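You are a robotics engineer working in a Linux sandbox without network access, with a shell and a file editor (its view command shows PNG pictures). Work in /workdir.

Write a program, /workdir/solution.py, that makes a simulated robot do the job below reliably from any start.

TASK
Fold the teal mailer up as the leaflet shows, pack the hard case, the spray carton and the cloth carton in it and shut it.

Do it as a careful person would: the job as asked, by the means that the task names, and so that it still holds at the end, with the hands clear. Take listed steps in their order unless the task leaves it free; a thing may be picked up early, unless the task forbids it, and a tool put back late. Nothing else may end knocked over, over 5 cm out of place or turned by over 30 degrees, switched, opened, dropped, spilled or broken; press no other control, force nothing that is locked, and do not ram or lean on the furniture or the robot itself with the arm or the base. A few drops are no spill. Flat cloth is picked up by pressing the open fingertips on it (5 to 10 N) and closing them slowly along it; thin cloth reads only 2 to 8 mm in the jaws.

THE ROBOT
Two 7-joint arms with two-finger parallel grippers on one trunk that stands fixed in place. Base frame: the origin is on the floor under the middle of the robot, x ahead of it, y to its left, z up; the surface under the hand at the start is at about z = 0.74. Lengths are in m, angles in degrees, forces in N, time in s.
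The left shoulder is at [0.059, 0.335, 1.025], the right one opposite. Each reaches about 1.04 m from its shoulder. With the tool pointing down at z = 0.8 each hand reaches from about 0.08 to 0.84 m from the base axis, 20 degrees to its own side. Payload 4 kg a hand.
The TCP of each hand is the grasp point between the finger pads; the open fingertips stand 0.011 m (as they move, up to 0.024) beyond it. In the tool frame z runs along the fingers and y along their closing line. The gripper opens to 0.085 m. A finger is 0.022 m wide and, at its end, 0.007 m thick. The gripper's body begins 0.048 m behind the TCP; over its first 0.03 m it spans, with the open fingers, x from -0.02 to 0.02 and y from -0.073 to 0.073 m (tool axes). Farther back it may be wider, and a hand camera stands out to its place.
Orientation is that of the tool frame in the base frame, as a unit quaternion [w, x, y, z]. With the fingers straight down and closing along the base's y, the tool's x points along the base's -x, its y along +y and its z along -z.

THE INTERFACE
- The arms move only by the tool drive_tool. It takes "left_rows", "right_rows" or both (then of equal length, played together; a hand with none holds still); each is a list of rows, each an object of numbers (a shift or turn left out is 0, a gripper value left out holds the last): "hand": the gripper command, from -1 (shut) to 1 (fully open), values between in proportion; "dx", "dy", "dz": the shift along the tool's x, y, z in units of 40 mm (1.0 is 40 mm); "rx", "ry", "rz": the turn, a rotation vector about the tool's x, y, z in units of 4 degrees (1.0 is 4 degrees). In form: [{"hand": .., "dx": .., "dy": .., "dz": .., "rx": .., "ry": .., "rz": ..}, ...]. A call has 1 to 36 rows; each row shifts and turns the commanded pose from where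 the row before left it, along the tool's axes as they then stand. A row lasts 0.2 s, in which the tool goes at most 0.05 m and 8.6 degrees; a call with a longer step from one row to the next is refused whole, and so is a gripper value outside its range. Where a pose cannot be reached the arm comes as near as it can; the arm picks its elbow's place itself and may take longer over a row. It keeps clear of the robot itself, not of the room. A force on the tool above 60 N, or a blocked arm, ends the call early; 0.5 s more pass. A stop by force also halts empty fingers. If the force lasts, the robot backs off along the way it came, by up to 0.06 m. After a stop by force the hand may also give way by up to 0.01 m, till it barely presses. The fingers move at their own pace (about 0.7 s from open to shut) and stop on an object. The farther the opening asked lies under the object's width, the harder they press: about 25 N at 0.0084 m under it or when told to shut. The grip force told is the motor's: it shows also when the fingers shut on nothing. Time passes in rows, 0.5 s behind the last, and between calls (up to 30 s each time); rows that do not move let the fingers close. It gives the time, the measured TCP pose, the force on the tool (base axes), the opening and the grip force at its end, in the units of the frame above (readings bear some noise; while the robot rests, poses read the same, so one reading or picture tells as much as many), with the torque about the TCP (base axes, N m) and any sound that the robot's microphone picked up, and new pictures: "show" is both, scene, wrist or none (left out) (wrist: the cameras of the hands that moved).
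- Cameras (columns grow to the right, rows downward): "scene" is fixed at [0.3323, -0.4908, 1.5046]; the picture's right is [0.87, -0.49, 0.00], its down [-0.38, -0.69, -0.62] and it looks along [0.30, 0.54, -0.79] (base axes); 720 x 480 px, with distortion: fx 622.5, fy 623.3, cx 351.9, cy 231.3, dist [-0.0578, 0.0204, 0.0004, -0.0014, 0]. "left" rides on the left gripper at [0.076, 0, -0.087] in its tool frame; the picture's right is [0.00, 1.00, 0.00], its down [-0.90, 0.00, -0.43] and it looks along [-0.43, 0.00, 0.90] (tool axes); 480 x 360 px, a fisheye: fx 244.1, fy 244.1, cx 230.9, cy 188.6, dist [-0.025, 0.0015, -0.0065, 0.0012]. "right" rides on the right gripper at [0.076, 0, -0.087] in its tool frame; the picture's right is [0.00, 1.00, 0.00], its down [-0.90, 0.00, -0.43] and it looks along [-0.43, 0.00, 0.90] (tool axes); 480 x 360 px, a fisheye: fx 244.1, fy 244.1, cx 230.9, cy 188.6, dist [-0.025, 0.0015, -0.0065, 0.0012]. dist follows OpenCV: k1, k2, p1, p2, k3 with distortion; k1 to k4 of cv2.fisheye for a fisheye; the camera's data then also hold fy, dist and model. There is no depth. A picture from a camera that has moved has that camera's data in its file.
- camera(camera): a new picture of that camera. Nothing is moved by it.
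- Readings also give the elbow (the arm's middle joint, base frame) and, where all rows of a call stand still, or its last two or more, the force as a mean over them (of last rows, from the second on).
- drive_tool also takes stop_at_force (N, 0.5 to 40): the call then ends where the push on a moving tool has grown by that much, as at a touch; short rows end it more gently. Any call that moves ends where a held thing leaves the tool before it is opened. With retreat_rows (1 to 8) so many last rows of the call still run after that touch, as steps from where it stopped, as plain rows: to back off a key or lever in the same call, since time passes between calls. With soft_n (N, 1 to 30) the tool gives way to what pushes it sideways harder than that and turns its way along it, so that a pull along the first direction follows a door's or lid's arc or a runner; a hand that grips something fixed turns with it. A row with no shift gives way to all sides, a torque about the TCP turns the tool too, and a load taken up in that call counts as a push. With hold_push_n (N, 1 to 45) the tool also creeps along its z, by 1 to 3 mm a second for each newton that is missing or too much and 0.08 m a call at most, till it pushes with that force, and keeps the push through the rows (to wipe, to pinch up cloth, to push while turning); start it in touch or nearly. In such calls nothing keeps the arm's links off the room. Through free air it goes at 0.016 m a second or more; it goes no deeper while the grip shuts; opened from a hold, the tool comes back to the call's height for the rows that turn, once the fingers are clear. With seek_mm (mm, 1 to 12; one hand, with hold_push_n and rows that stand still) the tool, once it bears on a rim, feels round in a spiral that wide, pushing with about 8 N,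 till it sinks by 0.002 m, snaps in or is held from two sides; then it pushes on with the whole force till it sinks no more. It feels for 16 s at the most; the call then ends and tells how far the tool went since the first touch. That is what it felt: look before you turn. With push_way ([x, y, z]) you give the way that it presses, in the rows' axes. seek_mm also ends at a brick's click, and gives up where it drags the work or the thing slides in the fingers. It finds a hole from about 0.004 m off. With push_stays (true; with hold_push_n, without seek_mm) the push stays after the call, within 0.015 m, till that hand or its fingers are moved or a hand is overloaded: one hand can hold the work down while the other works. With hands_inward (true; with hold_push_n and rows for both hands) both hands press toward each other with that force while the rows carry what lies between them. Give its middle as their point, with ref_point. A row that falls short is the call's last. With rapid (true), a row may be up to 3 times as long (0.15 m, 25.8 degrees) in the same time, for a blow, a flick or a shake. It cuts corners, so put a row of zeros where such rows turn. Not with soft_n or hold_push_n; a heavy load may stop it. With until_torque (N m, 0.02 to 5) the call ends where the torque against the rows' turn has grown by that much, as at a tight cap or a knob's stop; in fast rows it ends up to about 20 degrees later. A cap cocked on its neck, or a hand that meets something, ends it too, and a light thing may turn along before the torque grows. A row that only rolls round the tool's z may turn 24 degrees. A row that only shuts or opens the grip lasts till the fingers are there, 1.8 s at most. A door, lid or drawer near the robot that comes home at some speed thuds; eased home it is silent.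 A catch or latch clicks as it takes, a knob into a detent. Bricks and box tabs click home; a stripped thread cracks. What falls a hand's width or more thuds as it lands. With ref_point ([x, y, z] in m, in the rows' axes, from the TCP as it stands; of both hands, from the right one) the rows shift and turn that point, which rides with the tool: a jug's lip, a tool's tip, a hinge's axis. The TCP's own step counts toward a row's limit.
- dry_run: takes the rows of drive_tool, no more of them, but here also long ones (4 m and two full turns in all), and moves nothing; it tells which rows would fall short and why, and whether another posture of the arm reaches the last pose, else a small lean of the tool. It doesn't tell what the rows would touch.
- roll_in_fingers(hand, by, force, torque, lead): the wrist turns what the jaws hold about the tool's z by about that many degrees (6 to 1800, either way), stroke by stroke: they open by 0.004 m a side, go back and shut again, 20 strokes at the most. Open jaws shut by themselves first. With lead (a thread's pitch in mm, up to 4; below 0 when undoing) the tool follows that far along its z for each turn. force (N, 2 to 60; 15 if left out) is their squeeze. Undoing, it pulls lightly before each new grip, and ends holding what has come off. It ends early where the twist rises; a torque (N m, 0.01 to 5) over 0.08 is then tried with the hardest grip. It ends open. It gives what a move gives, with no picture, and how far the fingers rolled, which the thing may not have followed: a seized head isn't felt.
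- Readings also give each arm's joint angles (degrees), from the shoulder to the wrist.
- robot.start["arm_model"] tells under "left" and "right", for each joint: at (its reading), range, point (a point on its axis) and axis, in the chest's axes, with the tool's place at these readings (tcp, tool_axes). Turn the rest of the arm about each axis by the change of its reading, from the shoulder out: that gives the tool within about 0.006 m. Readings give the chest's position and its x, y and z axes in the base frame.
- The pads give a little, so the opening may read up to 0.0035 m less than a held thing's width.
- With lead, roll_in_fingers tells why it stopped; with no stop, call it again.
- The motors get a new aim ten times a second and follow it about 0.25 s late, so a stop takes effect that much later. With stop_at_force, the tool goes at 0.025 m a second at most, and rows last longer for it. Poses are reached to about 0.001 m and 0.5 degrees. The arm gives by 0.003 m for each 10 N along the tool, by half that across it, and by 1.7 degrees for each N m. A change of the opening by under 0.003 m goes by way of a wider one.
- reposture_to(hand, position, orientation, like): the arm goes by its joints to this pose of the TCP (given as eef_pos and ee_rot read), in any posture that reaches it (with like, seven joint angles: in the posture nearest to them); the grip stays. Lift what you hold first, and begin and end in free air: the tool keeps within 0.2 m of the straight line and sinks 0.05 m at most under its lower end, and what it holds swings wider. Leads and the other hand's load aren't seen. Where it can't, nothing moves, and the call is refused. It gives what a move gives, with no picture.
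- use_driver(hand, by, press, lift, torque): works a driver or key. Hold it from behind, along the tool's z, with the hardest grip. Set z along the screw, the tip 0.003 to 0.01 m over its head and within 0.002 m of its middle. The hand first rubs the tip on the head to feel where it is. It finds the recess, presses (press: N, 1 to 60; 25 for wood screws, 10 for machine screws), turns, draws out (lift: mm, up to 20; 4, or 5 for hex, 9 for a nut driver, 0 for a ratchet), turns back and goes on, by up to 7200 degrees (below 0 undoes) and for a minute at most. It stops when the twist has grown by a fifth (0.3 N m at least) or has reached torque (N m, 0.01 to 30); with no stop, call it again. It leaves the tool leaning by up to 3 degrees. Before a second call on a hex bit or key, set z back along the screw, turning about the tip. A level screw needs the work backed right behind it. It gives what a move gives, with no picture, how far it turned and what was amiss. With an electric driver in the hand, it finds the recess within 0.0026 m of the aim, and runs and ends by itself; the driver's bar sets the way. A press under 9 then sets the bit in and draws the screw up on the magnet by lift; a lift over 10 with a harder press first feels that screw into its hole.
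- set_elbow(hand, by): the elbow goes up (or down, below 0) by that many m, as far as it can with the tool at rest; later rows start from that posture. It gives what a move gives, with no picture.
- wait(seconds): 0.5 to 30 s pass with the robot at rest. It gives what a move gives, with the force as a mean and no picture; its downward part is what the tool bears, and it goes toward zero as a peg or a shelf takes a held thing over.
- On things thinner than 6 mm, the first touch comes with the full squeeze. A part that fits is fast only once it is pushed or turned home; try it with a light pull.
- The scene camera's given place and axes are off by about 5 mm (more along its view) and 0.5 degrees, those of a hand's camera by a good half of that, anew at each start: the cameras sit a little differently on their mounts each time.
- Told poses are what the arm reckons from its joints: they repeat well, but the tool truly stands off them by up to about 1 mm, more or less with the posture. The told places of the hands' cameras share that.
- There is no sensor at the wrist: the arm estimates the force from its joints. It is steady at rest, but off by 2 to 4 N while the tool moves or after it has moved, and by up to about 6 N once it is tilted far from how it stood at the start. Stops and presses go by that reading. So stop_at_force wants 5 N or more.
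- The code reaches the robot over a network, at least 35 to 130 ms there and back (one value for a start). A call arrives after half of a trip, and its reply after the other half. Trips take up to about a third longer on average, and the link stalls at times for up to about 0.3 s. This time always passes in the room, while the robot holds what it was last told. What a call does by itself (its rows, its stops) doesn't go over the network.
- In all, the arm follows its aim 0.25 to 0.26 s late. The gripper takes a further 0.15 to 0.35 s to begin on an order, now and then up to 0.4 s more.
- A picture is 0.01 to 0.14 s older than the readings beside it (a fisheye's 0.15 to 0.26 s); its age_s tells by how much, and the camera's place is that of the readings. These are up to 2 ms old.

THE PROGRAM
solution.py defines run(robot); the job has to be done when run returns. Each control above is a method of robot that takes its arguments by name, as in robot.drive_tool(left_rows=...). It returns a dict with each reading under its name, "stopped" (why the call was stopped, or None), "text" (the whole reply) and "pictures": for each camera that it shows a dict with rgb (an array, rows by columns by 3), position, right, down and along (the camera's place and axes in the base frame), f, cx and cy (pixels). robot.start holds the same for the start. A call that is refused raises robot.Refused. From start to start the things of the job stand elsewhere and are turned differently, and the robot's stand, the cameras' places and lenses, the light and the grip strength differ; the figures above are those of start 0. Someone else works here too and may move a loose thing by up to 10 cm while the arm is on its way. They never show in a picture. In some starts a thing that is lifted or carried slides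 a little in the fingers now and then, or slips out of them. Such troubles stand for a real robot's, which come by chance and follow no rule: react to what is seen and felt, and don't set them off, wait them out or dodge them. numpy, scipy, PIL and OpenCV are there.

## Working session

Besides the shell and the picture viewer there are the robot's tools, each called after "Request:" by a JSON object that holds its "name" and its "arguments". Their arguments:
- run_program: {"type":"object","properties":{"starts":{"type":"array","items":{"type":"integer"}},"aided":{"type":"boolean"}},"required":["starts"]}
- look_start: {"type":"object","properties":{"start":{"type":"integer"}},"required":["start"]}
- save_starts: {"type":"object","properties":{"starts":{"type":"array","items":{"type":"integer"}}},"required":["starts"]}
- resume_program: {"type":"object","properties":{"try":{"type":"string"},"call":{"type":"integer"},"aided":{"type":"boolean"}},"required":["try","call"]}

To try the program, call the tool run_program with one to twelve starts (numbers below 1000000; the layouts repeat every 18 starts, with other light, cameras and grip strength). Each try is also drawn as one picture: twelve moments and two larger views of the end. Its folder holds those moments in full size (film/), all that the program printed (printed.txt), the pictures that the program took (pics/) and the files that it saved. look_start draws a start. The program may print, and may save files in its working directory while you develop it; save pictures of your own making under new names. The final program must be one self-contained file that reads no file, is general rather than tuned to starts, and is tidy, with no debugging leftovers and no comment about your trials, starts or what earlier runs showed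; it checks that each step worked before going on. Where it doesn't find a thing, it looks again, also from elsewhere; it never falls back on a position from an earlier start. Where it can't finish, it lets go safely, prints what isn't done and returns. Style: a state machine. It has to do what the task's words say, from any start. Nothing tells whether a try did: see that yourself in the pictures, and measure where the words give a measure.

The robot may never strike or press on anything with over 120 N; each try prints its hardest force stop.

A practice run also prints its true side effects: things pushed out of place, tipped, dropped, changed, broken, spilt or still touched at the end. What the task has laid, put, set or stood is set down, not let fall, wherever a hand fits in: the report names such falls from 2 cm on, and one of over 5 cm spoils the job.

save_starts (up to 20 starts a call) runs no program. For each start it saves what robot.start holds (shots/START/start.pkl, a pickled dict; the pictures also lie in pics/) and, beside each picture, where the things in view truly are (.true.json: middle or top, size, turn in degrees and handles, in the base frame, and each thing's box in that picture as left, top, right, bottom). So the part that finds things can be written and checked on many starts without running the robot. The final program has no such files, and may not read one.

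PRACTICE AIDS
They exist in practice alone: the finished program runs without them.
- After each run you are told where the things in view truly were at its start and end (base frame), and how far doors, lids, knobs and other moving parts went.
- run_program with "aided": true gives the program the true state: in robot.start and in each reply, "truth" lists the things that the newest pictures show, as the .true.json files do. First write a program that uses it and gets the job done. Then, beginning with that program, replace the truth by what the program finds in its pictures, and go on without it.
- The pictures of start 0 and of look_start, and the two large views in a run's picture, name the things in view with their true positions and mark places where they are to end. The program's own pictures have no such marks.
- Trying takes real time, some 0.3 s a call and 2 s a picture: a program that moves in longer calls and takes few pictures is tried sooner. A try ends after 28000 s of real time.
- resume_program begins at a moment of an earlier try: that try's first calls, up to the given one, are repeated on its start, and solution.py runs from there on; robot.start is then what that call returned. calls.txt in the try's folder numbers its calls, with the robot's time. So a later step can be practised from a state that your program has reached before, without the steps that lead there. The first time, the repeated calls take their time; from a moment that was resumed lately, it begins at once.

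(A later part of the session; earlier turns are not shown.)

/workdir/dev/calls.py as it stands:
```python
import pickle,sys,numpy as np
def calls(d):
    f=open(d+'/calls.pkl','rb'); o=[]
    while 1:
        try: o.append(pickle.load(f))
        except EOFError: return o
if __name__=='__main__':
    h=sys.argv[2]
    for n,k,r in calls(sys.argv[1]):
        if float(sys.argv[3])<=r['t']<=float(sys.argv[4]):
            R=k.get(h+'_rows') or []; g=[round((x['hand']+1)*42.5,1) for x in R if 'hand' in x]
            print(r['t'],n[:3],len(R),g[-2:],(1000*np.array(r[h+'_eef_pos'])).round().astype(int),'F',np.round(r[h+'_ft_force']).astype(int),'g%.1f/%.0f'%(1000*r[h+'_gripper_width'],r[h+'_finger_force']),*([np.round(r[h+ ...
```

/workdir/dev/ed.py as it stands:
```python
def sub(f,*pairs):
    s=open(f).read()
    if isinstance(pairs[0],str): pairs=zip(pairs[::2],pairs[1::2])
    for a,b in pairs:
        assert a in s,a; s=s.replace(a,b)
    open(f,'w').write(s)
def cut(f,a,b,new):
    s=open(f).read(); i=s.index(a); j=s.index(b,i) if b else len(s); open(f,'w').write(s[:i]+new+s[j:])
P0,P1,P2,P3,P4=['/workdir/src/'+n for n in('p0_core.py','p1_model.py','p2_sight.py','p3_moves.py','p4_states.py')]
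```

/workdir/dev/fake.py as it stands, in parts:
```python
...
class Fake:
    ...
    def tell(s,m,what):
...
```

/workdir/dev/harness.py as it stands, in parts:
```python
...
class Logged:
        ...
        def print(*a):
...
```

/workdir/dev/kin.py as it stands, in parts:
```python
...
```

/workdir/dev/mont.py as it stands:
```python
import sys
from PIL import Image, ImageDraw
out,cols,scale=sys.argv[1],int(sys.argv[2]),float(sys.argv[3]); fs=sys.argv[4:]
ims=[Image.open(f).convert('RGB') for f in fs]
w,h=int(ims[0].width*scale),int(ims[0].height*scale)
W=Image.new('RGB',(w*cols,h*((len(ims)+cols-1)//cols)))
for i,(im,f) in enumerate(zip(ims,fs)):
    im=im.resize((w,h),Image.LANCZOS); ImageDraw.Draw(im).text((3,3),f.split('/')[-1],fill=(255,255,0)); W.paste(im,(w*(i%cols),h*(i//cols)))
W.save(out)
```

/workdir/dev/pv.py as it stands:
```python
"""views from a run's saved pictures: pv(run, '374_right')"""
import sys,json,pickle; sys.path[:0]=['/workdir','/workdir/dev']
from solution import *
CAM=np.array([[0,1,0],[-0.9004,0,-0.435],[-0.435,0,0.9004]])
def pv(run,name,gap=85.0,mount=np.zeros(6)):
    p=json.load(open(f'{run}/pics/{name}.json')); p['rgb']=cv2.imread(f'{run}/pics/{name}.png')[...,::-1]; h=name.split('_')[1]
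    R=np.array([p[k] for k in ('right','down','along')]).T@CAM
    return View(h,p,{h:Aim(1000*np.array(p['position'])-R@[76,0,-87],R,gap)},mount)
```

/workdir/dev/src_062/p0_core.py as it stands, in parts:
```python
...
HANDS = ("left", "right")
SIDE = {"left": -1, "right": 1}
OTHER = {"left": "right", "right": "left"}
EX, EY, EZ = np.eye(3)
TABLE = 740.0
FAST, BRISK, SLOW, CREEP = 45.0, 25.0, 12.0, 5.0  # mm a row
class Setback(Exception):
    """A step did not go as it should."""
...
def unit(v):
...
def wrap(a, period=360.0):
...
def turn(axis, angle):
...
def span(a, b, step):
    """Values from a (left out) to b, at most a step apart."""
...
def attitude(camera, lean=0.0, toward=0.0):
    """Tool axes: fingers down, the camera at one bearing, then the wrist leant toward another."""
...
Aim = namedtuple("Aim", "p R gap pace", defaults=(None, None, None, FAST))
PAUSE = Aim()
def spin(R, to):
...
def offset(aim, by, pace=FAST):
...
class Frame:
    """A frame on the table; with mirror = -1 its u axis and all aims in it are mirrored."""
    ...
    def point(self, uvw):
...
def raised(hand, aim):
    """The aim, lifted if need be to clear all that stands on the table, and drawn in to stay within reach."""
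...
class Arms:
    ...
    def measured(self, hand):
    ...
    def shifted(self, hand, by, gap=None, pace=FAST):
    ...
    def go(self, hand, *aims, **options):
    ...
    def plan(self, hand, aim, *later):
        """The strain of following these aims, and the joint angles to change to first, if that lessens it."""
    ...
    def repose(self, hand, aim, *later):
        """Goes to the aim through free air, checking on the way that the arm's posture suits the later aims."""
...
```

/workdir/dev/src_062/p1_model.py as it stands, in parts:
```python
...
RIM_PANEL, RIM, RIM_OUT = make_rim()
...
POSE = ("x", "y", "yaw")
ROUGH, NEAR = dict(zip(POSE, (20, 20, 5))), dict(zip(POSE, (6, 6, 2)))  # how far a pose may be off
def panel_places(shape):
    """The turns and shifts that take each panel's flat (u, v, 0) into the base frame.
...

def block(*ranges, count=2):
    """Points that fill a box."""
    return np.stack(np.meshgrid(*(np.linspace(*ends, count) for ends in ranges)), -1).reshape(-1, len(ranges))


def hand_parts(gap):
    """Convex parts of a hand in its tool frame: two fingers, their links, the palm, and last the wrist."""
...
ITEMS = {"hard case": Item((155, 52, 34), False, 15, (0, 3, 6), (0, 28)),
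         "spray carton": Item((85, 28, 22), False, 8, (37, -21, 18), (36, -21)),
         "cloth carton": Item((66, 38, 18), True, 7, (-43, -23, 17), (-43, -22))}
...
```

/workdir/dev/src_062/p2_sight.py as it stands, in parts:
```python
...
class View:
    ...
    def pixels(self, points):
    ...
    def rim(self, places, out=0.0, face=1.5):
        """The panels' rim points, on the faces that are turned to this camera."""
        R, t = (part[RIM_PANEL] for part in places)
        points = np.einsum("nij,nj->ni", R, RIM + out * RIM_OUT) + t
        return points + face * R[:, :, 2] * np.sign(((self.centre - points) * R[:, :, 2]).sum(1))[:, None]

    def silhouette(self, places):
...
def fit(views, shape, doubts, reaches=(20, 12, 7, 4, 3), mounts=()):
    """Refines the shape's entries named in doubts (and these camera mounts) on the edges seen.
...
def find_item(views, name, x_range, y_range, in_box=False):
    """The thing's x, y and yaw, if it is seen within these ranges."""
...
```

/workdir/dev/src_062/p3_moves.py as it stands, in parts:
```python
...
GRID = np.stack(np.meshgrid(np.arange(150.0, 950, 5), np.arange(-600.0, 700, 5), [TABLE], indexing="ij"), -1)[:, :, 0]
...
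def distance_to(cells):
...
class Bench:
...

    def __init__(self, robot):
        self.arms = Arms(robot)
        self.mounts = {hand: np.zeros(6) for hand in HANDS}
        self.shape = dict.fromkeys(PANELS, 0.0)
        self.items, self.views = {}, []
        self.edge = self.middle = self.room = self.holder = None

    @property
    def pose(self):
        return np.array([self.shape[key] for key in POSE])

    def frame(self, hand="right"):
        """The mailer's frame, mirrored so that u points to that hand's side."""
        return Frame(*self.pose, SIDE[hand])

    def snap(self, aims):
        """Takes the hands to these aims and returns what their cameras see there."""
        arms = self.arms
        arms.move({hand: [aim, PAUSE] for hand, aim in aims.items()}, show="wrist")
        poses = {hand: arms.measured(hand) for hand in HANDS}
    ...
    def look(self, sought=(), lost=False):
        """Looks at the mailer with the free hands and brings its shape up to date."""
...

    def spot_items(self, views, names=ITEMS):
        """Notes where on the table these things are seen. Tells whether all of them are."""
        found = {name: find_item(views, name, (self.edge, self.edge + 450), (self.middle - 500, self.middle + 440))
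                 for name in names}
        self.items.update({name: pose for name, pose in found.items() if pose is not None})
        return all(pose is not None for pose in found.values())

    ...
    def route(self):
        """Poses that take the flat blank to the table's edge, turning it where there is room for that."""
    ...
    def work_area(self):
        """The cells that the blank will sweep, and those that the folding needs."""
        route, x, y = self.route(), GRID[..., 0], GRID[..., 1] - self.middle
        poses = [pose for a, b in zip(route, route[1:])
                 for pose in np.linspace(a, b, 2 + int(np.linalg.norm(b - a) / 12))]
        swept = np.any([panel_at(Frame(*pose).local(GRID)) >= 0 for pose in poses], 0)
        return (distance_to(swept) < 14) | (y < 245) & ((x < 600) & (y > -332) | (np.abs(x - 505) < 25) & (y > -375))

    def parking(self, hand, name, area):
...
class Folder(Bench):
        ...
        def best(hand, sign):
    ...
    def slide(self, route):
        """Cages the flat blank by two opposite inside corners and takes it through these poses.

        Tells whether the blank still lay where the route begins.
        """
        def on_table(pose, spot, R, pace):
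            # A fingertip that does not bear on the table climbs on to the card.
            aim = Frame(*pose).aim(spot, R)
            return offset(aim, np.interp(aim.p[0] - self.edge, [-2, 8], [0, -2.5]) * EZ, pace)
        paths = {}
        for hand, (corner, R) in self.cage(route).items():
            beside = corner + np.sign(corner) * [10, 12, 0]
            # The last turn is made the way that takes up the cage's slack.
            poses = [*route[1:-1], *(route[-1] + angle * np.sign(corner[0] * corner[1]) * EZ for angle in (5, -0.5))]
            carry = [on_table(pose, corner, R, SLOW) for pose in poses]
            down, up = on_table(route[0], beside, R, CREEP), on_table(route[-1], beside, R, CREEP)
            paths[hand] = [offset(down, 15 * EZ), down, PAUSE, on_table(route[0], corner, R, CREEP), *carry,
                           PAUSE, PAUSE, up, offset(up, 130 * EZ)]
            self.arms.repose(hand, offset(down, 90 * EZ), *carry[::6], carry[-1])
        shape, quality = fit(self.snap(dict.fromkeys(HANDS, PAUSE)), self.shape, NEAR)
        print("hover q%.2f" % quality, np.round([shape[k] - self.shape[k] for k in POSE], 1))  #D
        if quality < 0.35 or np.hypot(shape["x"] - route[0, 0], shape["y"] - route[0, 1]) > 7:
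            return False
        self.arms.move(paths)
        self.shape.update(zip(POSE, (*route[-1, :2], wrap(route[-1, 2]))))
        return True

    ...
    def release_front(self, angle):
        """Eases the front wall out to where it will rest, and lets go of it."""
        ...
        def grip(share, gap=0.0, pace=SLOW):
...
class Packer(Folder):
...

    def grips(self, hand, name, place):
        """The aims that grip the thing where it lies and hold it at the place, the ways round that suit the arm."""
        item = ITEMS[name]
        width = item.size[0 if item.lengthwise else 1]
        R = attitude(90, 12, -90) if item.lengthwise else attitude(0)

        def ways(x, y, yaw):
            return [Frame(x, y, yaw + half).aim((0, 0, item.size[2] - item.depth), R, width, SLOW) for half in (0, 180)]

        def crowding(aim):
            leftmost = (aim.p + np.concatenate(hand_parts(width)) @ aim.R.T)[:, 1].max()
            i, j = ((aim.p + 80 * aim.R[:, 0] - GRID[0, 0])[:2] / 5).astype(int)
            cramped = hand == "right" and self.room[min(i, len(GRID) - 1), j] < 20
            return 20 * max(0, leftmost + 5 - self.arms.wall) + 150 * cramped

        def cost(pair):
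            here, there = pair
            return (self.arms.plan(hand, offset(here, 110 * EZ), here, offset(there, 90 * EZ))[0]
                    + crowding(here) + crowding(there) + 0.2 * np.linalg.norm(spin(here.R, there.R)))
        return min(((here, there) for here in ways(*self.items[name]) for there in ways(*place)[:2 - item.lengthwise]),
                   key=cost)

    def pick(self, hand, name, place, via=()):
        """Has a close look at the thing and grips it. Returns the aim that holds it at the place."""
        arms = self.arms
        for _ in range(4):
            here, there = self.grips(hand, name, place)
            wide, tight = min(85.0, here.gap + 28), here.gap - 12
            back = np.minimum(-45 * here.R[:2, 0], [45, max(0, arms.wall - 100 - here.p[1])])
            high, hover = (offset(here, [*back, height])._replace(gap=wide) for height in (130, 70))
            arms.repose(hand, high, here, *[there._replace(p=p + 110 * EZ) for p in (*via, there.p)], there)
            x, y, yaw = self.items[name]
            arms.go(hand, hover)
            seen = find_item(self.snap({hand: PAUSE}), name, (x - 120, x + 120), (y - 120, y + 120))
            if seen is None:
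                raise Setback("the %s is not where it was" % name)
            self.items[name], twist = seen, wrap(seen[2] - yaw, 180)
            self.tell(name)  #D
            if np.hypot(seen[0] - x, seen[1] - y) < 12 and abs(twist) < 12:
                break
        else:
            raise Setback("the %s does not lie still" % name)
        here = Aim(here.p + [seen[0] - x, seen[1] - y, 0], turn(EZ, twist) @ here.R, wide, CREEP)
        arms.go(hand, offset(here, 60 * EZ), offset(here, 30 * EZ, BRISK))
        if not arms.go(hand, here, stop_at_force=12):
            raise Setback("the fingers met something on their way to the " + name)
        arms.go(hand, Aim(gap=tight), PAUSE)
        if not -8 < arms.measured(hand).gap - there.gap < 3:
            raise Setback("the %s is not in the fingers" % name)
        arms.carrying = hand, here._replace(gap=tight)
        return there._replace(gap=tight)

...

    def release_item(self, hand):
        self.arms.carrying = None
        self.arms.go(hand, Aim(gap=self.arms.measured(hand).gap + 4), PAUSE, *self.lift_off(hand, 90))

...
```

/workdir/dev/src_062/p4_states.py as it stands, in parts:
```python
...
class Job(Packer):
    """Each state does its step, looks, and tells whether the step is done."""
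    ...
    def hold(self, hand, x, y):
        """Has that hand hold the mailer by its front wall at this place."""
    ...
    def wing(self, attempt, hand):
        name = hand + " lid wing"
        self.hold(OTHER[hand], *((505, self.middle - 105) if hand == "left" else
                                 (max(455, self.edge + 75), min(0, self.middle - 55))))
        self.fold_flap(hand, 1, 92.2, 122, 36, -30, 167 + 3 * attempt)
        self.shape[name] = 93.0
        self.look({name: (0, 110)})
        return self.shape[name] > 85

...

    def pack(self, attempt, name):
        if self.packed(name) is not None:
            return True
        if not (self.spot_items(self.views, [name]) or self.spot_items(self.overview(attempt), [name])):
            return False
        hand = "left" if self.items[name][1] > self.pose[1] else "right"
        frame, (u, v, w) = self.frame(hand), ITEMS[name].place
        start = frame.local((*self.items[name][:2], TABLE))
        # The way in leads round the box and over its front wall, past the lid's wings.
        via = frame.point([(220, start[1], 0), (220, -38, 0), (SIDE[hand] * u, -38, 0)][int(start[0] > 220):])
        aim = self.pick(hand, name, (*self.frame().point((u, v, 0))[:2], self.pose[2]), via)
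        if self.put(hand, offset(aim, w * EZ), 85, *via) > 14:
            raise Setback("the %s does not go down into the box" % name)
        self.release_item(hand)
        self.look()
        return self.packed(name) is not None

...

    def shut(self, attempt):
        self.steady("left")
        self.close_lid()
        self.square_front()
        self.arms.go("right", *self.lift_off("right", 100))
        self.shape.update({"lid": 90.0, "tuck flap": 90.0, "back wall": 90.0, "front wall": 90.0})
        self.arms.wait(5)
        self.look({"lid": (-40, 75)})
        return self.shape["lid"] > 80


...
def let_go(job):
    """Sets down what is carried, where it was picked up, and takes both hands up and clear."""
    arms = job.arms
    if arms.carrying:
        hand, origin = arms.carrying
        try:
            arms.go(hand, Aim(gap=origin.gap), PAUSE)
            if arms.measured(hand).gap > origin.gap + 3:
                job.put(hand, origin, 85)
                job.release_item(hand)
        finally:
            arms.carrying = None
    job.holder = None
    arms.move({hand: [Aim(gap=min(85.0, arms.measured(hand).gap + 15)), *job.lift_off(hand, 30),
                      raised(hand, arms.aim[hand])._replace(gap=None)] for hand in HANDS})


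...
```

View /workdir/runs/062_start20/film.png

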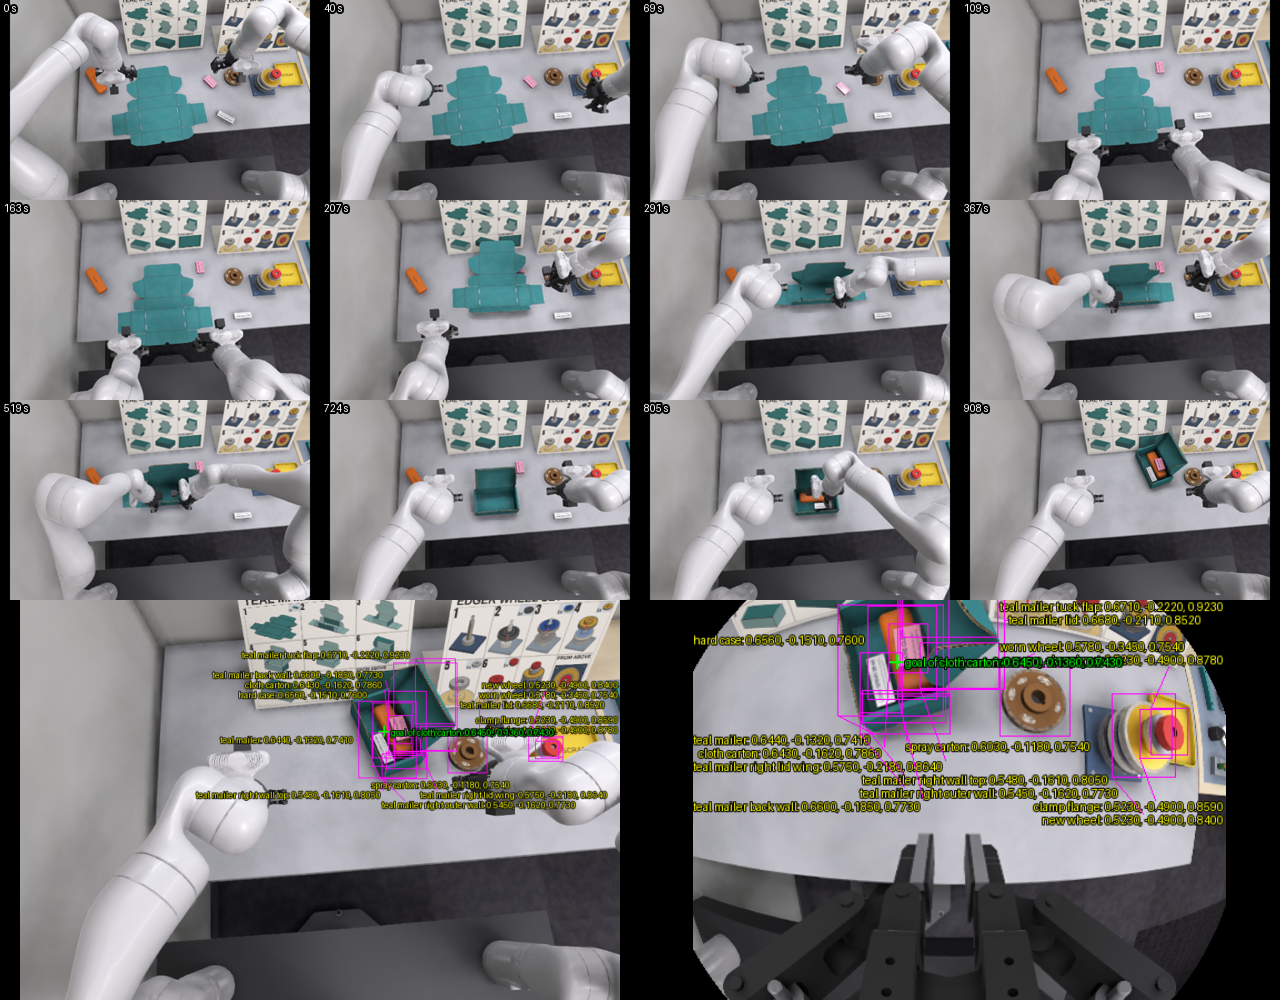

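```bash
cd /workdir && python3 dev/calls.py runs/062_start20 right 815 858 q | cut -c1-190 | head -40; python3 - <<'E'
import pickle,zlib
for n in (28,30):
    d=pickle.loads(zlib.decompress(open(f'/workdir/runs/062_start20/look{n}.pkz','rb').read())); print({k:round(v,1) for k,v in d['prior'].items() if k in('x','y','yaw','lid','tuck flap','right lid wing','back wall')})
E
ls runs/062_start20/pics | grep png | tail -32 | tr '\n' ' '; cat dev/dry.py
```

```text
816.1 dri 5 [] [ 409 -221 1023] F [ 1  1 -2] g0.0/21 [ -8  -2 -31 117   9  47 -27] -333  
820.1 dri 12 [] [ 499 -179 1084] F [-1 -2 -2] g0.0/22 [ -5  26 -39  72  16  88  58] -351  
823.2 dri 12 [] [ 463 -140 1084] F [ 1  0 -1] g0.0/22 [ 10  10 -24  91  13  68 -37] -323  
825.3 dri 6 [85.0] [ 554 -130  990] F [-2  2 -2] g85.3/0 [ 21  30 -14  78  21  70 -85] -258  
827.1 dri 6 [] [ 644 -121  898] F [-1  1  0] g85.3/0 [  24   54   -2   50   12   82 -117] -195  
828.3 dri 2 [] [ 644 -121  838] F [ 0  0 -2] g85.3/0 [  24   57   -1   54   12   74 -118] -189  
829.3 dri 2 [] [ 644 -121  838] F [ 0  1 -1] g85.3/0 [  24   57   -1   55   12   74 -118] -189  
830.8 dri 4 [] [ 643 -166  798] F [0 1 0] g85.3/0 [  20   57   -2   63   14   66 -117] -212  
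832.8 dri 6 [] [ 644 -166  768] F [-1  1  0] g85.3/0 [  21   59   -1   64   14   62 -117] -207  
834.9 dri 2 [54.0] [ 644 -166  768] F [-1  1  1] g64.9/25 [  21   59   -1   64   14   62 -117] -207  
841.2 dri 28 [] [431  27 852] F [-1  2 -2] g64.9/26 [ 35  37 -22  97  33  45 -75] -191  
844.1 dri 14 [] [432  26 806] F [0 1 0] g64.9/26 [ 36  42 -20 100  37  38 -80] -170  stopped in row 11 (right hand): the forc
845.1 dri 2 [54.0] [432  26 806] F [ 0  1 -1] g64.9/25 [ 36  42 -20 100  37  38 -80] -170  
848.5 dri 14 [] [ 645 -166  852] F [-1  2  0] g64.9/26 [  21   53    0   59   12   72 -114] -213  
850.4 dri 17 [] [ 645 -166  832] F [-1  0  2] g64.9/26 [  21   54    0   61   12   69 -115] -210  stopped in row 6 (right hand): the force
852.6 dri 6 [68.9] [ 644 -166  922] F [ 1  1 -1] g68.7/0 [  22   50    1   54   11   81 -112] -217  
854.9 dri 6 [83.7] [ 635 -170 1010] F [ 2  1 -2] g83.6/0 [  22   46    1   46   10   93 -110] -224  
855.7 dri 1 [] [ 635 -170 1010] F [ 1  1 -1] g84.0/0 [  22   46    1   45   10   93 -110] -223  
{'back wall': np.float64(85.2), 'lid': np.float64(-28.7), 'tuck flap': np.float64(55.7), 'right lid wing': np.float64(94.9), 'x': np.float64(458.4), 'y': np.float64(-15.9), 'yaw': np.float64(-90.1)}
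{'back wall': np.float64(85.0), 'lid': np.float64(-28.4), 'tuck flap': np.float64(55.7), 'right lid wing': np.float64(94.9), 'x': np.float64(458.1), 'y': np.float64(-15.8), 'yaw': np.float64(-90.1)}
312_left.png 312_right.png 316_right.png 326_left.png 326_right.png 327_left.png 327_right.png 328_left.png 328_right.png 329_left.png 329_right.png 333_right.png 347_left.png 347_right.png 348_left.png 348_right.png 350_left.png 350_right.png 351_left.png 351_right.png 353_left.png 353_right.png 354_left.png 354_right.png 356_left.png 356_right.png 357_left.png 357_right.png 360_left.png 360_right.png 361_left.png 361_right.png """dry.py starts... : offline kinematic check of the whole state machine (build first)"""
import sys,json,io,contextlib,re; sys.path[:0]=['/workdir','/workdir/dev']
import solution as S, fake, numpy as np
ROOMS={0:(300,0),1:(250,0),2:(300,0),3:(350,50),4:(300,0),5:(400,0),6:(400,0),7:(300,0),8:(300,0),9:(350,100),10:(250,0),11:(350,50),12:(400,0),13:(300,0),14:(350,50),15:(400,0),16:(300,0),17:(350,50)}
LID=[162,0,4,39,143,-19,16,-22,175,-69,0,27,4,29,12,-2,-127,162]
class J(S.Job):
    def note(s,*a): pass
    tell=note
    def compare(s,a,b,*c): return a,b
    def snap(s,aims): s.arms.move({h:[a,S.PAUSE] for h,a in aims.items()}); return [0]
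    def map_room(s,v): G=S.GRID; s.room=S.distance_to((np.hypot(G[...,0]-E-278,G[...,1]-Y+345)<53)|(G[...,0]>E+150)&(G[...,1]<Y-418)|(G[...,1]>Y+455)|(G[...,0]>E+420)&(G[...,1]<Y-270))
    def raise_back(s): S.Job.raise_back(s); s.shape['back wall']=42
    def set_back(s): S.Job.set_back(s); s.shape['back wall']=88
    def raise_side(s,h): S.Job.raise_side(s,h); s.shape[h+' outer wall']=42
    def latch(s,h,up): S.Job.latch(s,h,up); return True
    def pick(s,h,n,place,*a):
        r=S.Job.pick(s,h,n,place,*a); I[n]=np.array(place); s.inbox.add(n) if s.shape['lid'] else print('park',n,np.round(place)); return r
    def packed(s,n): return np.array(s.seq.pop(0) if n==S.CASE else [*S.ITEMS[n].place[:2]+np.array(s.off[n].pop(0)),0]) if n in s.inbox else None
S.fit=lambda v,sh,*a,**k:(dict(sh),1.); S.search=lambda v,sh,r:sh
S.find_edge=lambda v,x,y,ax:(E,Y+479)[ax]; S.find_item=lambda v,n,*a,**k:I[n]
S.find_blank=lambda v:{k:JJ.shape.get(k,p) for k,p in zip(S.POSE,P)}
def mk(r):
    global JJ; JJ=J(r); JJ.inbox=set(); JJ.off={n:[[0,0],[10,-9]]+[[0,0]]*9 for n in S.ITEMS}; JJ.seq=[[0,3,0]]*2+[[9,30,0]]+[[0,30,0]]*9; return JJ
for st in map(int,[a for a in sys.argv[1:] if a.isdigit()]):
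    T={t['name']:t for c in('scene','left','right') for t in json.load(open(f'/workdir/shots/{st}/pics/000_{c}.true.json'))['things']}
    E,Y=ROOMS[st]
    if 'worn wheel' in T: c=T['worn wheel']['centre']; E,Y=round(1000*c[0]-278),round(1000*c[1]+345)
    I={n:np.array([1000*T[n]['centre'][0],1000*T[n]['centre'][1],T[n]['yaw']]) if n in T else np.array([E+200,Y+(380 if n==S.CASE else -200),20]) for n in S.ITEMS}
    P=[*(1000*np.array(T['teal mailer']['centre'][:2])),S.wrap(LID[st]-90)]
    P=next((eval(a) for a in sys.argv if ',' in a),P)
    r=fake.Fake(st,500+Y,quiet='v' not in sys.argv); r.room=(E,Y); r.job=mk; b=io.StringIO()
    with contextlib.redirect_stdout(b): S.run(r)
    if 'v' in sys.argv: print(b.getvalue()); continue
    W={}
    for l in b.getvalue().split('\n'):
        m=re.match(r'\s*\d+ t\s*[\d.]+ (\w+).*(\{.*\})',l)
        if m:
            for k,v in eval(m.group(2)).items():
                if v<(3 if 'j' in k else 12) and not (k=='wall' and m.group(1).startswith('snap') and int(l.split()[0])<4): W[m.group(1)+':'+k]=min(v,W.get(m.group(1)+':'+k,99))
        elif l.startswith(('Trouble','Not')) or l.startswith('repose') and int(l.split()[3])>500 or l.startswith('park') and 'p' in sys.argv: W[l[:70]]=''
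    print(st,E,Y,'t%.0f'%r.t,' '.join('%s %s;'%kv for kv in W.items()))
```

```bash
cd /workdir && P=runs/062_start20/pics; python3 dev/mont.py /tmp/m.png 2 1 $P/329_right.png $P/333_right.png; ls runs/062_start20/film; cat dev/fake.py
```

```text
00_0s.png
01_40s.png
02_69s.png
03_109s.png
04_163s.png
05_207s.png
06_291s.png
07_367s.png
08_519s.png
09_724s.png
10_805s.png
11_908s.png
"""offline kinematic stand-in for the robot: pinv joints + clearances"""
import sys,pickle,numpy as np,traceback
sys.path.insert(0,'/workdir/dev')
from kin import fk,swivel,Rot
from scipy.spatial import cKDTree
LIM=np.array([[-175,175],[-126,126],[-175,175],[2,145],[-175,175],[-117,117],[-175,175]])
def box(x0,x1,y0,y1,h0,h1,s=7):
    g=[np.linspace(a,b,max(2,int(abs(b-a)/s)+1)) for a,b in((x0,x1),(y0,y1),(h0,h1))]
    P=np.stack(np.meshgrid(*g,indexing='ij'),-1); m=np.ones(P.shape[:3],bool); m[1:-1,1:-1,1:-1]=False
    return P[m]
_c={}
def handpts(gap):
    gap=round(gap/5)*5
    if gap not in _c:
        h0=24-(np.sqrt(57.15**2-(gap/2-5.5)**2)-32.9); P=[]
        for s in(1,-1):
            P.append(box(-11,11,s*gap/2,s*(gap/2+7),h0,h0+37)); P.append(box(-11,11,s*gap/2,s*(gap/2+13),h0+6,h0+37))
            for t in np.linspace(0,1,8):
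                y=(1-t)*min(73,31+gap/2)+t*62; h=(1-t)*(44+h0)+t*87
                P.append(box(-14-5*t,14+5*t,s*(gap/2*(1-t)),s*y,h-3,h+3))
        P.append(box(-19,19,-62,62,87,105)); P.append(box(60,100,-20,20,105,140)); P.append(box(-54,-32,-20,20,105,145)); P.append(box(38,90,-45,45,150,205))
        a=np.linspace(0,6.28,28)
        for h in np.arange(105,340,10): r=38 if h<160 else 45; P.append(np.c_[r*np.cos(a),r*np.sin(a),0*a+h])
        P=np.vstack(P); P[:,2]=24-P[:,2]; _c[gap]=P
    return _c[gap]
class Fake:
    class Refused(Exception): pass
    def __init__(s,start,wall=500,quiet=False):
        d=pickle.load(open(f'/workdir/shots/{start}/start.pkl','rb')); s.d=d; s.wall=wall; s.quiet=quiet
        s.q={h:np.array(d[h+'_joint angles'],float) for h in('left','right')}; s.g={h:85. for h in s.q}; s.t=0
        s.c={h:fk(h,s.q[h])[:2] for h in s.q}; s.start={**d,**s.rep()}; s.worst={}; s.cloud=None; s.n=0
    def rep(s):
        r={'t':round(s.t,1),'stopped':None,'text':''}
        for h in s.q:
            p,R=s.c[h]; x=Rot.from_matrix(R).as_quat()
            r.update({h+'_eef_pos':list(p),h+'_ee_rot':[x[3],*x[:3]],h+'_ft_force':[0,0,0],h+'_gripper_width':(s.g[h]+11 if round(s.g[h],2) in(40,16,54) else max(3,s.g[h]))/1000,h+'_joint angles':list(s.q[h]),h+'_elbow':list(fk(h,s.q[h])[2][3])})
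        return r
    def solve(s,h):
        for i in range(3):
            p,R,P,A=fk(h,s.q[h]); J=np.vstack([np.cross(A,p-P).T,A.T]); e=np.r_[s.c[h][0]-p,Rot.from_matrix(s.c[h][1]@R.T).as_rotvec()]
            s.q[h]=s.q[h]+np.degrees(J.T@np.linalg.solve(J@J.T+1e-6*np.eye(6),e))*(0.5 if i==0 else 1)
    def check(s,m):
        pts={};arm={}
        def low(k,v): m[k]=min(m.get(k,1e9),v)
        for h in s.q:
            p,R,P,A=fk(h,s.q[h]); pts[h]=p*1000+handpts(s.g[h])@R.T; P=P*1000
            t=np.linspace(0,1,12)[:,None]; arm[h]=np.vstack([P[1]+t*(P[3]-P[1]),P[3]+t*(P[5]-P[3]),P[5]+t*(p*1000-130*R[:,2]-P[5])])
            mg=np.minimum(s.q[h]-LIM[:,0],LIM[:,1]-s.q[h]); low(h[0]+'j%d'%(mg.argmin()+1),mg.min())
            low(h[0]+'mast',np.hypot(arm[h][:,0]+80,arm[h][:,1]).min()-80)
        low('wall',min(s.wall-arm['left'][:,1].max()-65,s.wall-pts['left'][:,1].max()))
        if hasattr(s,'room'):
            E,Y=s.room; st=np.array([[E+223,Y-490,z] for z in (780,810,845)])
            low('stack',cKDTree(st).query(arm['right'])[0].min()-50-50); low('table',min(pts[h][pts[h][:,0]>E][:,2].min(initial=999) for h in pts)-740+40)
            low('leaf',min((E+475+0.25*(pts[h][:,2]-740)-pts[h][:,0]).min() for h in pts))
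        low('hh',min(99,cKDTree(pts['left']).query(pts['right'],distance_upper_bound=40)[0].min()))
        low('aa',cKDTree(arm['left']).query(arm['right'])[0].min()-95)
    def tell(s,m,what):
        s.n+=1
        st=[f for f in traceback.extract_stack() if f.name not in('move','go','repose','tell','drive_tool','reposture_to','travel')][-1]
        bad={k:round(v) for k,v in m.items() if v<(10 if 'j' in k else 25)}
        if bad or not s.quiet: print('%3d t%5.1f %-16s L%-4d %-4s'%(s.n,s.t,st.name,st.lineno,what),' '.join('%s sw%3d w%4d%4d%5d'%(h[0],swivel(h,s.q[h])[0],*s.q[h][4:]) for h in s.q),bad or '',*([(s.c[h][0]*1000).round().astype(int) for h in s.q]+[s.q[h][:4].round().astype(int) for h in s.q] if 'q' in sys.argv else []))
    def drive_tool(s,left_rows=None,right_rows=None,**kw):
        rows={h:r for h,r in(('left',left_rows),('right',right_rows)) if r}; m={}; n=max(map(len,rows.values())); assert n<=36
        for i in range(n):
            for h,r in rows.items():
                r=r[i]; p,R=s.c[h]; d=np.array([r.get(k,0) for k in('dx','dy','dz')])*.04; w=np.array([r.get(k,0) for k in('rx','ry','rz')])*4
                assert np.linalg.norm(d)<=.0501 and np.linalg.norm(w)<=8.6
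                s.c[h]=(p+R@d,R@Rot.from_rotvec(np.radians(w)).as_matrix()); s.solve(h)
                if 'hand' in r: s.g[h]=(r['hand']+1)*42.5
            s.check(m)
        s.t+=n*.2+.6; s.tell(m,''.join(h[0] for h in rows)); return s.rep()
    def reposture_to(s,hand,position,orientation,like):
        q0=s.q[hand]; m={}
        for t in np.linspace(0,1,15): s.q[hand]=q0+t*(np.array(like)-q0); s.check(m)
        s.c[hand]=(np.array(position),Rot.from_quat([*orientation[1:],orientation[0]]).as_matrix()); s.solve(hand); s.t+=5; s.tell(m,'rp'+hand[0]); return s.rep()
    def wait(s,seconds): s.t+=seconds; return s.rep()
    def camera(s,camera): return {**s.rep(),'pictures':{camera:s.d['pictures'][camera]}}
```

View /tmp/m.png

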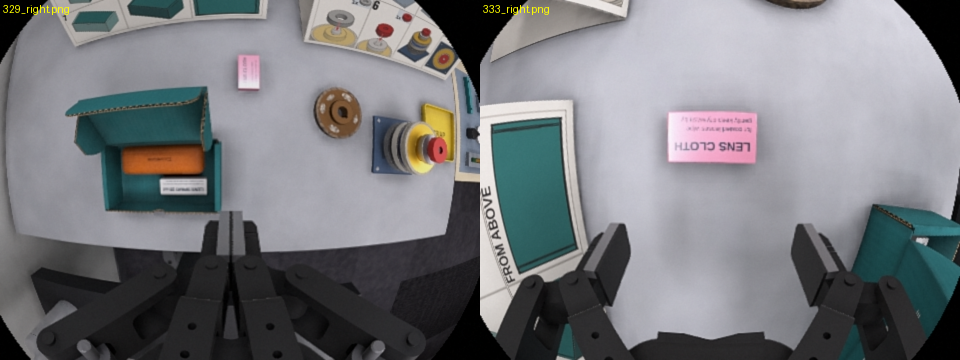

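```bash
cd /workdir && cat > /tmp/a.py <<'E'
import sys,zlib; sys.path[:0]=['/workdir/dev']
from pv import *
d=pickle.loads(zlib.decompress(open('/workdir/runs/062_start20/look30.pkz','rb').read())); ims=[]
for n in ('333_right',):
    v=pv('runs/062_start20',n,mount=d['mounts']['right']); im=np.ascontiguousarray(v.lens['rgb'])
    for q in v.pixels(v.rim(panel_places(d['prior']))): cv2.circle(im,tuple(q.round().astype(int).tolist()),1,(255,255,0),-1)
    ims.append(im[150:,280:])
cv2.imwrite('/tmp/m.png',cv2.resize(np.hstack(ims),None,fx=2,fy=2)[...,::-1])
E
OMP_NUM_THREADS=1 python3 /tmp/a.py
```

```text
(no output)
```

View /tmp/m.png

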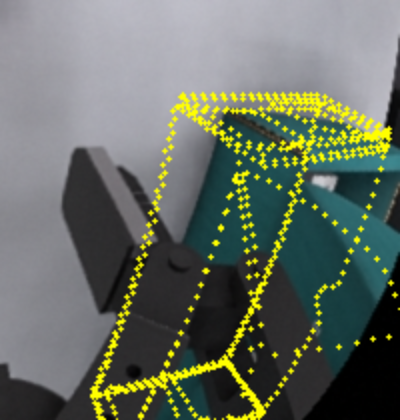

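```bash
cd /workdir && cat > /tmp/e.py <<'E'
import sys; sys.path[:0]=['/workdir/dev']
from ed import *
sub(P1,'''def block(*ranges, count=2):''','''def rim_points(places, out=0.0):
    R, t = (part[RIM_PANEL] for part in places)
    return np.einsum("nij,nj->ni", R, RIM + out * RIM_OUT) + t


def block(*ranges, count=2):''')
sub(P2,'''        R, t = (part[RIM_PANEL] for part in places)
        points = np.einsum("nij,nj->ni", R, RIM + out * RIM_OUT) + t
        return points + face * R[:, :, 2] * np.sign(((self.centre - points) * R[:, :, 2]).sum(1))[:, None]
''','''        points, normals = rim_points(places, out), places[0][RIM_PANEL, :, 2]
        return points + face * normals * np.sign(((self.centre - points) * normals).sum(1))[:, None]
''')
sub(P3,'''    def frame(self, hand="right"):''','''    @property
    def packing_place(self):
        return np.array([max(455, self.edge + 75), min(0, self.middle - 55)])

    def frame(self, hand="right"):''',
'''    def spot_items(self, views, names=ITEMS):''','''    def unmoved(self, *hands):
        """Whether these hands' cameras see the mailer where it was."""
        shape, quality = fit(self.snap(dict.fromkeys(hands, PAUSE)), self.shape, NEAR)
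        print("unmoved q%.2f" % quality, np.round([shape[k] - self.shape[k] for k in POSE], 1))  #D
        return quality > 0.35 and np.all(np.abs([shape[key] for key in POSE] - self.pose) < (6, 6, 3))

    def spot_items(self, views, names=ITEMS):''',
'''        shape, quality = fit(self.snap(dict.fromkeys(HANDS, PAUSE)), self.shape, NEAR)
        print("hover q%.2f" % quality, np.round([shape[k] - self.shape[k] for k in POSE], 1))  #D
        if quality < 0.35 or np.hypot(shape["x"] - route[0, 0], shape["y"] - route[0, 1]) > 7:
''','''        if not self.unmoved(*HANDS):
''',
'''        """The cells that the blank will sweep, and those that the folding needs."""''',
'''        """The cells that the blank will sweep, those that the folding needs, and those near the open lid."""''',
'''        return (distance_to(swept) < 14) | (y < 245) & ((x < 600) & (y > -332) | (np.abs(x - 505) < 25) & (y > -375))
''','''        folding = (y < 245) & ((x < 600) & (y > -332) | (np.abs(x - 505) < 25) & (y > -375))
        lid = (np.abs(GRID[..., :2] - self.packing_place) < (115, 92)).all(-1)
        return (distance_to(swept) < 14) | folding | (distance_to(lid) < 85)
''')
cut(P3,'    def grips(self, hand, name, place):','    def release_item(','''    def approach(self, hand, grip):
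        """The aims, with open fingers, high over a grip, for a close look before it, and at it."""
        wide = grip._replace(gap=min(85.0, grip.gap + 28))
        hover = offset(wide, [*np.minimum(-45 * grip.R[:2, 0], [45, max(0, self.arms.wall - 100 - grip.p[1])]), 70])
        return raised(hand, hover), hover, wide

    def clearance(self, aims):
        """How near a hand comes to the mailer's standing edges on its way through these aims."""
        rim, least = rim_points(panel_places(self.shape)), np.inf
        for aim in (between(a, b, share) for a, b in zip(aims, aims[1:]) for share in span(0, 1, 0.2)):
            local = (rim[rim[:, 2] > TABLE + 20] - aim.p) @ aim.R
            for part in hand_parts(aim.gap):
                least = np.linalg.norm(local - np.clip(local, part.min(0), part.max(0)), axis=1).min(initial=least)
        return least

    def grips(self, hand, name, place):
        """The aims that grip the thing where it lies and hold it at the place, the ways round that suit best."""
        item = ITEMS[name]
        width = item.size[0 if item.lengthwise else 1]
        R = attitude(90, 12, -90) if item.lengthwise else attitude(0)

        def ways(x, y, yaw):
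            return [Frame(x, y, yaw + half).aim((0, 0, item.size[2] - item.depth), R, width, SLOW) for half in (0, 180)]

        def crowding(aim):
            leftmost = (aim.p + np.concatenate(hand_parts(width)) @ aim.R.T)[:, 1].max()
            i, j = ((aim.p + 80 * aim.R[:, 0] - GRID[0, 0])[:2] / 5).astype(int)
            cramped = hand == "right" and self.room[min(i, len(GRID) - 1), j] < 20
            return 20 * max(0, leftmost + 5 - self.arms.wall) + 150 * cramped

        def cost(pair):
            here, there = pair
            return (self.arms.plan(hand, offset(here, 110 * EZ), here, offset(there, 90 * EZ))[0]
                    + crowding(here) + crowding(there) + 0.2 * np.linalg.norm(spin(here.R, there.R))
                    + 10 * max(0, 20 - self.clearance(self.approach(hand, here))))
        return min(((here, there) for here in ways(*self.items[name]) for there in ways(*place)[:2 - item.lengthwise]),
                   key=cost)

    def pick(self, hand, name, place, via=()):
        """Has a close look at the thing and grips it.

        Returns the aim that holds it at the place, or None if the mailer stands in the hand's way.
        """
        arms = self.arms
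        for _ in range(4):
            here, there = self.grips(hand, name, place)
            high, hover, wide = self.approach(hand, here)
            print("  clearance %.0f" % self.clearance([high, hover, wide]))  #D
            if self.clearance([high, hover, wide]) < 10:
                arms.go(hand, raised(hand, arms.aim[hand]))
                return None
            arms.repose(hand, high, here, *[there._replace(p=p + 110 * EZ) for p in (*via, there.p)], there)
            x, y, yaw = self.items[name]
            arms.go(hand, hover, PAUSE)
            seen = find_item(self.snap({hand: PAUSE}), name, (x - 120, x + 120), (y - 120, y + 120))
            if seen is None:
                raise Setback("the %s is not where it was" % name)
            self.items[name], twist = seen, wrap(seen[2] - yaw, 180)
            self.tell(name)  #D
            if np.hypot(seen[0] - x, seen[1] - y) < 12 and abs(twist) < 12:
                break
        else:
            raise Setback("the %s does not lie still" % name)
        here = Aim(here.p + [seen[0] - x, seen[1] - y, 0], turn(EZ, twist) @ here.R, wide.gap, CREEP)
        arms.go(hand, offset(here, 60 * EZ), offset(here, 30 * EZ, BRISK))
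        if not arms.go(hand, here, stop_at_force=12):
            raise Setback("the fingers met something on their way to the " + name)
        tight = there.gap - 12
        arms.go(hand, Aim(gap=tight), PAUSE)
        if not -8 < arms.measured(hand).gap - there.gap < 3:
            raise Setback("the %s is not in the fingers" % name)
        arms.carrying = hand, here._replace(gap=tight)
        return there._replace(gap=tight)

    def put(self, hand, aim, height, *via):
        """Carries the thing at this height to the aim, turning it from the first point on, and lowers it.

        Returns how far above the aim it came to rest.
        """
        arms = self.arms
        level = arms.carrying[1].p[2] + height
        arms.go(hand, arms.shifted(hand, 10 * EZ, pace=SLOW),
                *[Aim(np.r_[p[:2], level], pace=BRISK) for p in (arms.aim[hand].p, *via[:1])],
                *[aim._replace(p=np.r_[p[:2], level], pace=FAST) for p in (*via[1:], aim.p)])
        arms.go(hand, aim._replace(pace=CREEP), stop_at_force=8)
        return arms.aim[hand].p[2] - aim.p[2]

''')
sub(P4,'''        self.hold(OTHER[hand], *((505, self.middle - 105) if hand == "left" else
                                 (max(455, self.edge + 75), min(0, self.middle - 55))))
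''','''        self.hold(OTHER[hand], *((505, self.middle - 105) if hand == "left" else self.packing_place))
''','''    def pack(self, attempt, name):''','''    def move_box(self, hand, x, y):
        self.hold(hand, x, y)
        self.release_front(90)
        self.look()

    def pack(self, attempt, name):''',
'''        via = frame.point([(220, start[1], 0), (220, -38, 0), (SIDE[hand] * u, -38, 0)][int(start[0] > 220):])
''','''        via = frame.point([(max(220, start[0]), start[1], 0), (220, -38, 0), (SIDE[hand] * u, -38, 0)])
''',
'''        if self.put(hand, offset(aim, w * EZ), 85, *via) > 14:''','''        if aim is None:
            self.move_box(hand, *self.packing_place + (0, 90 * SIDE[hand]))
            return False
        if attempt < 4 and not self.unmoved(OTHER[hand]):
            self.release_item(hand)
            raise Setback("the mailer is not where it was")
        if self.put(hand, offset(aim, w * EZ), 85, *via) > 14:''',
'''    def shut(self, attempt):
''','''    def shut(self, attempt):
        if np.any(np.abs(self.pose - (*self.packing_place, -90)) > (40, 40, 12)):
            self.move_box("right", *self.packing_place)
''')
cut(P4,'    if arms.carrying:','    job.holder = None','''    if arms.carrying:
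        hand, origin = arms.carrying
        arms.go(hand, Aim(gap=origin.gap), PAUSE)
        if arms.measured(hand).gap > origin.gap + 3:
            arms.go(hand, raised(hand, arms.aim[hand]), raised(hand, origin), offset(origin, 70 * EZ))
            job.put(hand, origin, 45)
            job.release_item(hand)
''')
sub(P4,'    job.holder = None\n','    arms.carrying = job.holder = None\n')
E
python3 /tmp/e.py; python3 build.py help && cat dev/all.sh && sh dev/all.sh p 2>&1 | tail -20 | cut -c1-260
```

```text
export OMP_NUM_THREADS=1 OPENBLAS_NUM_THREADS=1
python3 dev/dry.py 0 1 2 3 4 5 6 7 8 > /tmp/a & python3 dev/dry.py 9 10 11 12 13 14 15 16 17 > /tmp/b; wait; cat /tmp/a /tmp/b
0 300 0 t957 set_back:leaf 11;
1 250 0 t909 set_back:leaf 11;
2 300 0 t898 set_back:leaf 11;
3 350 50 t900 change_posture:hh 1;
4 300 0 t903 set_back:leaf 11;
5 400 0 t877 
6 400 0 t865 
7 300 0 t900 set_back:leaf 11;
8 300 0 t933 set_back:leaf 11;
9 350 100 t906 change_posture:hh 1; pick:wall 11; snap:wall 11;
10 250 0 t911 set_back:leaf 11;
11 350 50 t861 change_posture:hh 1;
12 400 0 t852 
13 300 0 t934 set_back:leaf 11;
14 350 50 t907 change_posture:hh 1;
15 400 0 t856 
16 300 0 t978 set_back:leaf 11;
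17 350 50 t937 change_posture:hh 1;
```

```bash
cd /workdir && export OMP_NUM_THREADS=1 OPENBLAS_NUM_THREADS=1 && cat > /tmp/e.py <<'E'
import sys; sys.path[:0]=['/workdir/dev']
from ed import *
sub(P3,"arms.go(hand, hover, PAUSE)","arms.go(hand, hover)")
sub('/workdir/dev/dry.py',"        r=S.Job.pick(s,h,n,place,*a); I[n]","""        if 'm' in sys.argv and s.shape['lid'] and n not in s.moved:
            s.moved.add(n); d=S.unit(np.array([s.pose[0]+60,s.pose[1]])-I[n][:2]); I[n]=I[n]+[*(75*d),0]
        r=S.Job.pick(s,h,n,place,*a)
        if r is None: print('Not',n[:4],np.round(I[n])); return r
        I[n]""","JJ.inbox=set();","JJ.inbox=set(); JJ.moved=set();","l.startswith('park') and 'p' in sys.argv","l.startswith('park') and 'p' in sys.argv or l.startswith('  clear') and float(l.split()[1])<30")
open('/workdir/dev/all.sh','w').write('export OMP_NUM_THREADS=1 OPENBLAS_NUM_THREADS=1\npython3 dev/dry.py 0 1 2 3 4 5 6 7 8 $* > /tmp/a & python3 dev/dry.py 9 10 11 12 13 14 15 16 17 $* > /tmp/b; wait; cat /tmp/a /tmp/b | sed "s/set_back:leaf 11;//; s/change_posture:hh 1;//; s/ carton//g"\n')
E
python3 /tmp/e.py; python3 build.py help && sh dev/all.sh p m 2>&1 | tail -20 | cut -c1-300
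```

```text
0 300 0 t971 park hard case [525. 395.  90.] ; park cloth [ 440. -320.    0.] ; park spray [ 340. -345.   90.] ;    clearance 24 ;
1 250 0 t928 park cloth [ 415. -320.    0.] ; park spray [ 345. -345.   90.] ; 
2 300 0 t961 park spray [ 365. -345.   90.] ; park cloth [ 645. -215.    0.] ;    clearance 27 ;   clearance 0 ; Not clot [ 604. -152.    0.] ;   clearance 17 ;
3 350 50 t959 park cloth [ 440. -270.    0.] ; park spray [ 665. -180.   90.] ;    clearance 0 ; Not spra [ 617. -122.   90.] ;   clearance 28 ;
4 300 0 t972 park spray [ 645. -245.   90.] ;    clearance 0 ; Not spra [ 608. -180.   90.] ; change_posture:hh 4;
5 400 0 t950 park cloth [ 645. -230.    0.] ; park spray [ 445. -345.   90.] ;   clearance 0 ; Not clot [ 611. -163.    0.] ;   clearance 27 ;
6 400 0 t945 park spray [ 460. -345.   90.] ;   clearance 7 ; Not clot [ 671. -133. -158.] ;   clearance 21 ;
7 300 0 t966 park spray [ 365. -345.   90.] ; park cloth [ 660. -200.    0.] ;    clearance 22 ;   clearance 0 ; Not clot [ 614. -141.    0.] ; change_posture:hh 4;
8 300 0 t947 park spray [ 365. -345.   90.] ; park cloth [ 400. -320.    0.] ; 
9 350 100 t930 park cloth [ 485. -260.    0.] ; park spray [ 390. -245.   90.] ;  pick:wall 11; snap:wall 11; change_posture:wall 11;   clearance 22 ;   clearance 14 ;
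10 250 0 t926 park spray [ 385. -345.   90.] ; park cloth [ 345. -395.    0.] ; 
11 350 50 t932 park spray [ 445. -295.   90.] ;    clearance 28 ;   clearance 27 ;   clearance 0 ; Not clot [646. -95. 101.] ;
12 400 0 t874 park cloth [ 465. -360.    0.] ;   clearance 15 ;
13 300 0 t948 park spray [ 380. -345.   90.] ; park hard case [475. 370.  90.] ; park cloth [ 365. -380.    0.] ; 
14 350 50 t983 park spray [ 420. -295.   90.] ; park cloth [ 665. -180.    0.] ;    clearance 0 ; Not clot [ 617. -122.    0.] ;
15 400 0 t871 park spray [ 445. -345.   90.] ;
16 300 0 t992 park hard case [570. 395.  90.] ; park spray [ 385. -345.   90.] ; park cloth [ 440. -320.    0.] ;    clearance 24 ;
17 350 50 t953 park cloth [ 440. -270.    0.] ; park hard case [480. 420.  90.] ; park spray [ 385. -315.   90.] ;    clearance 26 ;
```

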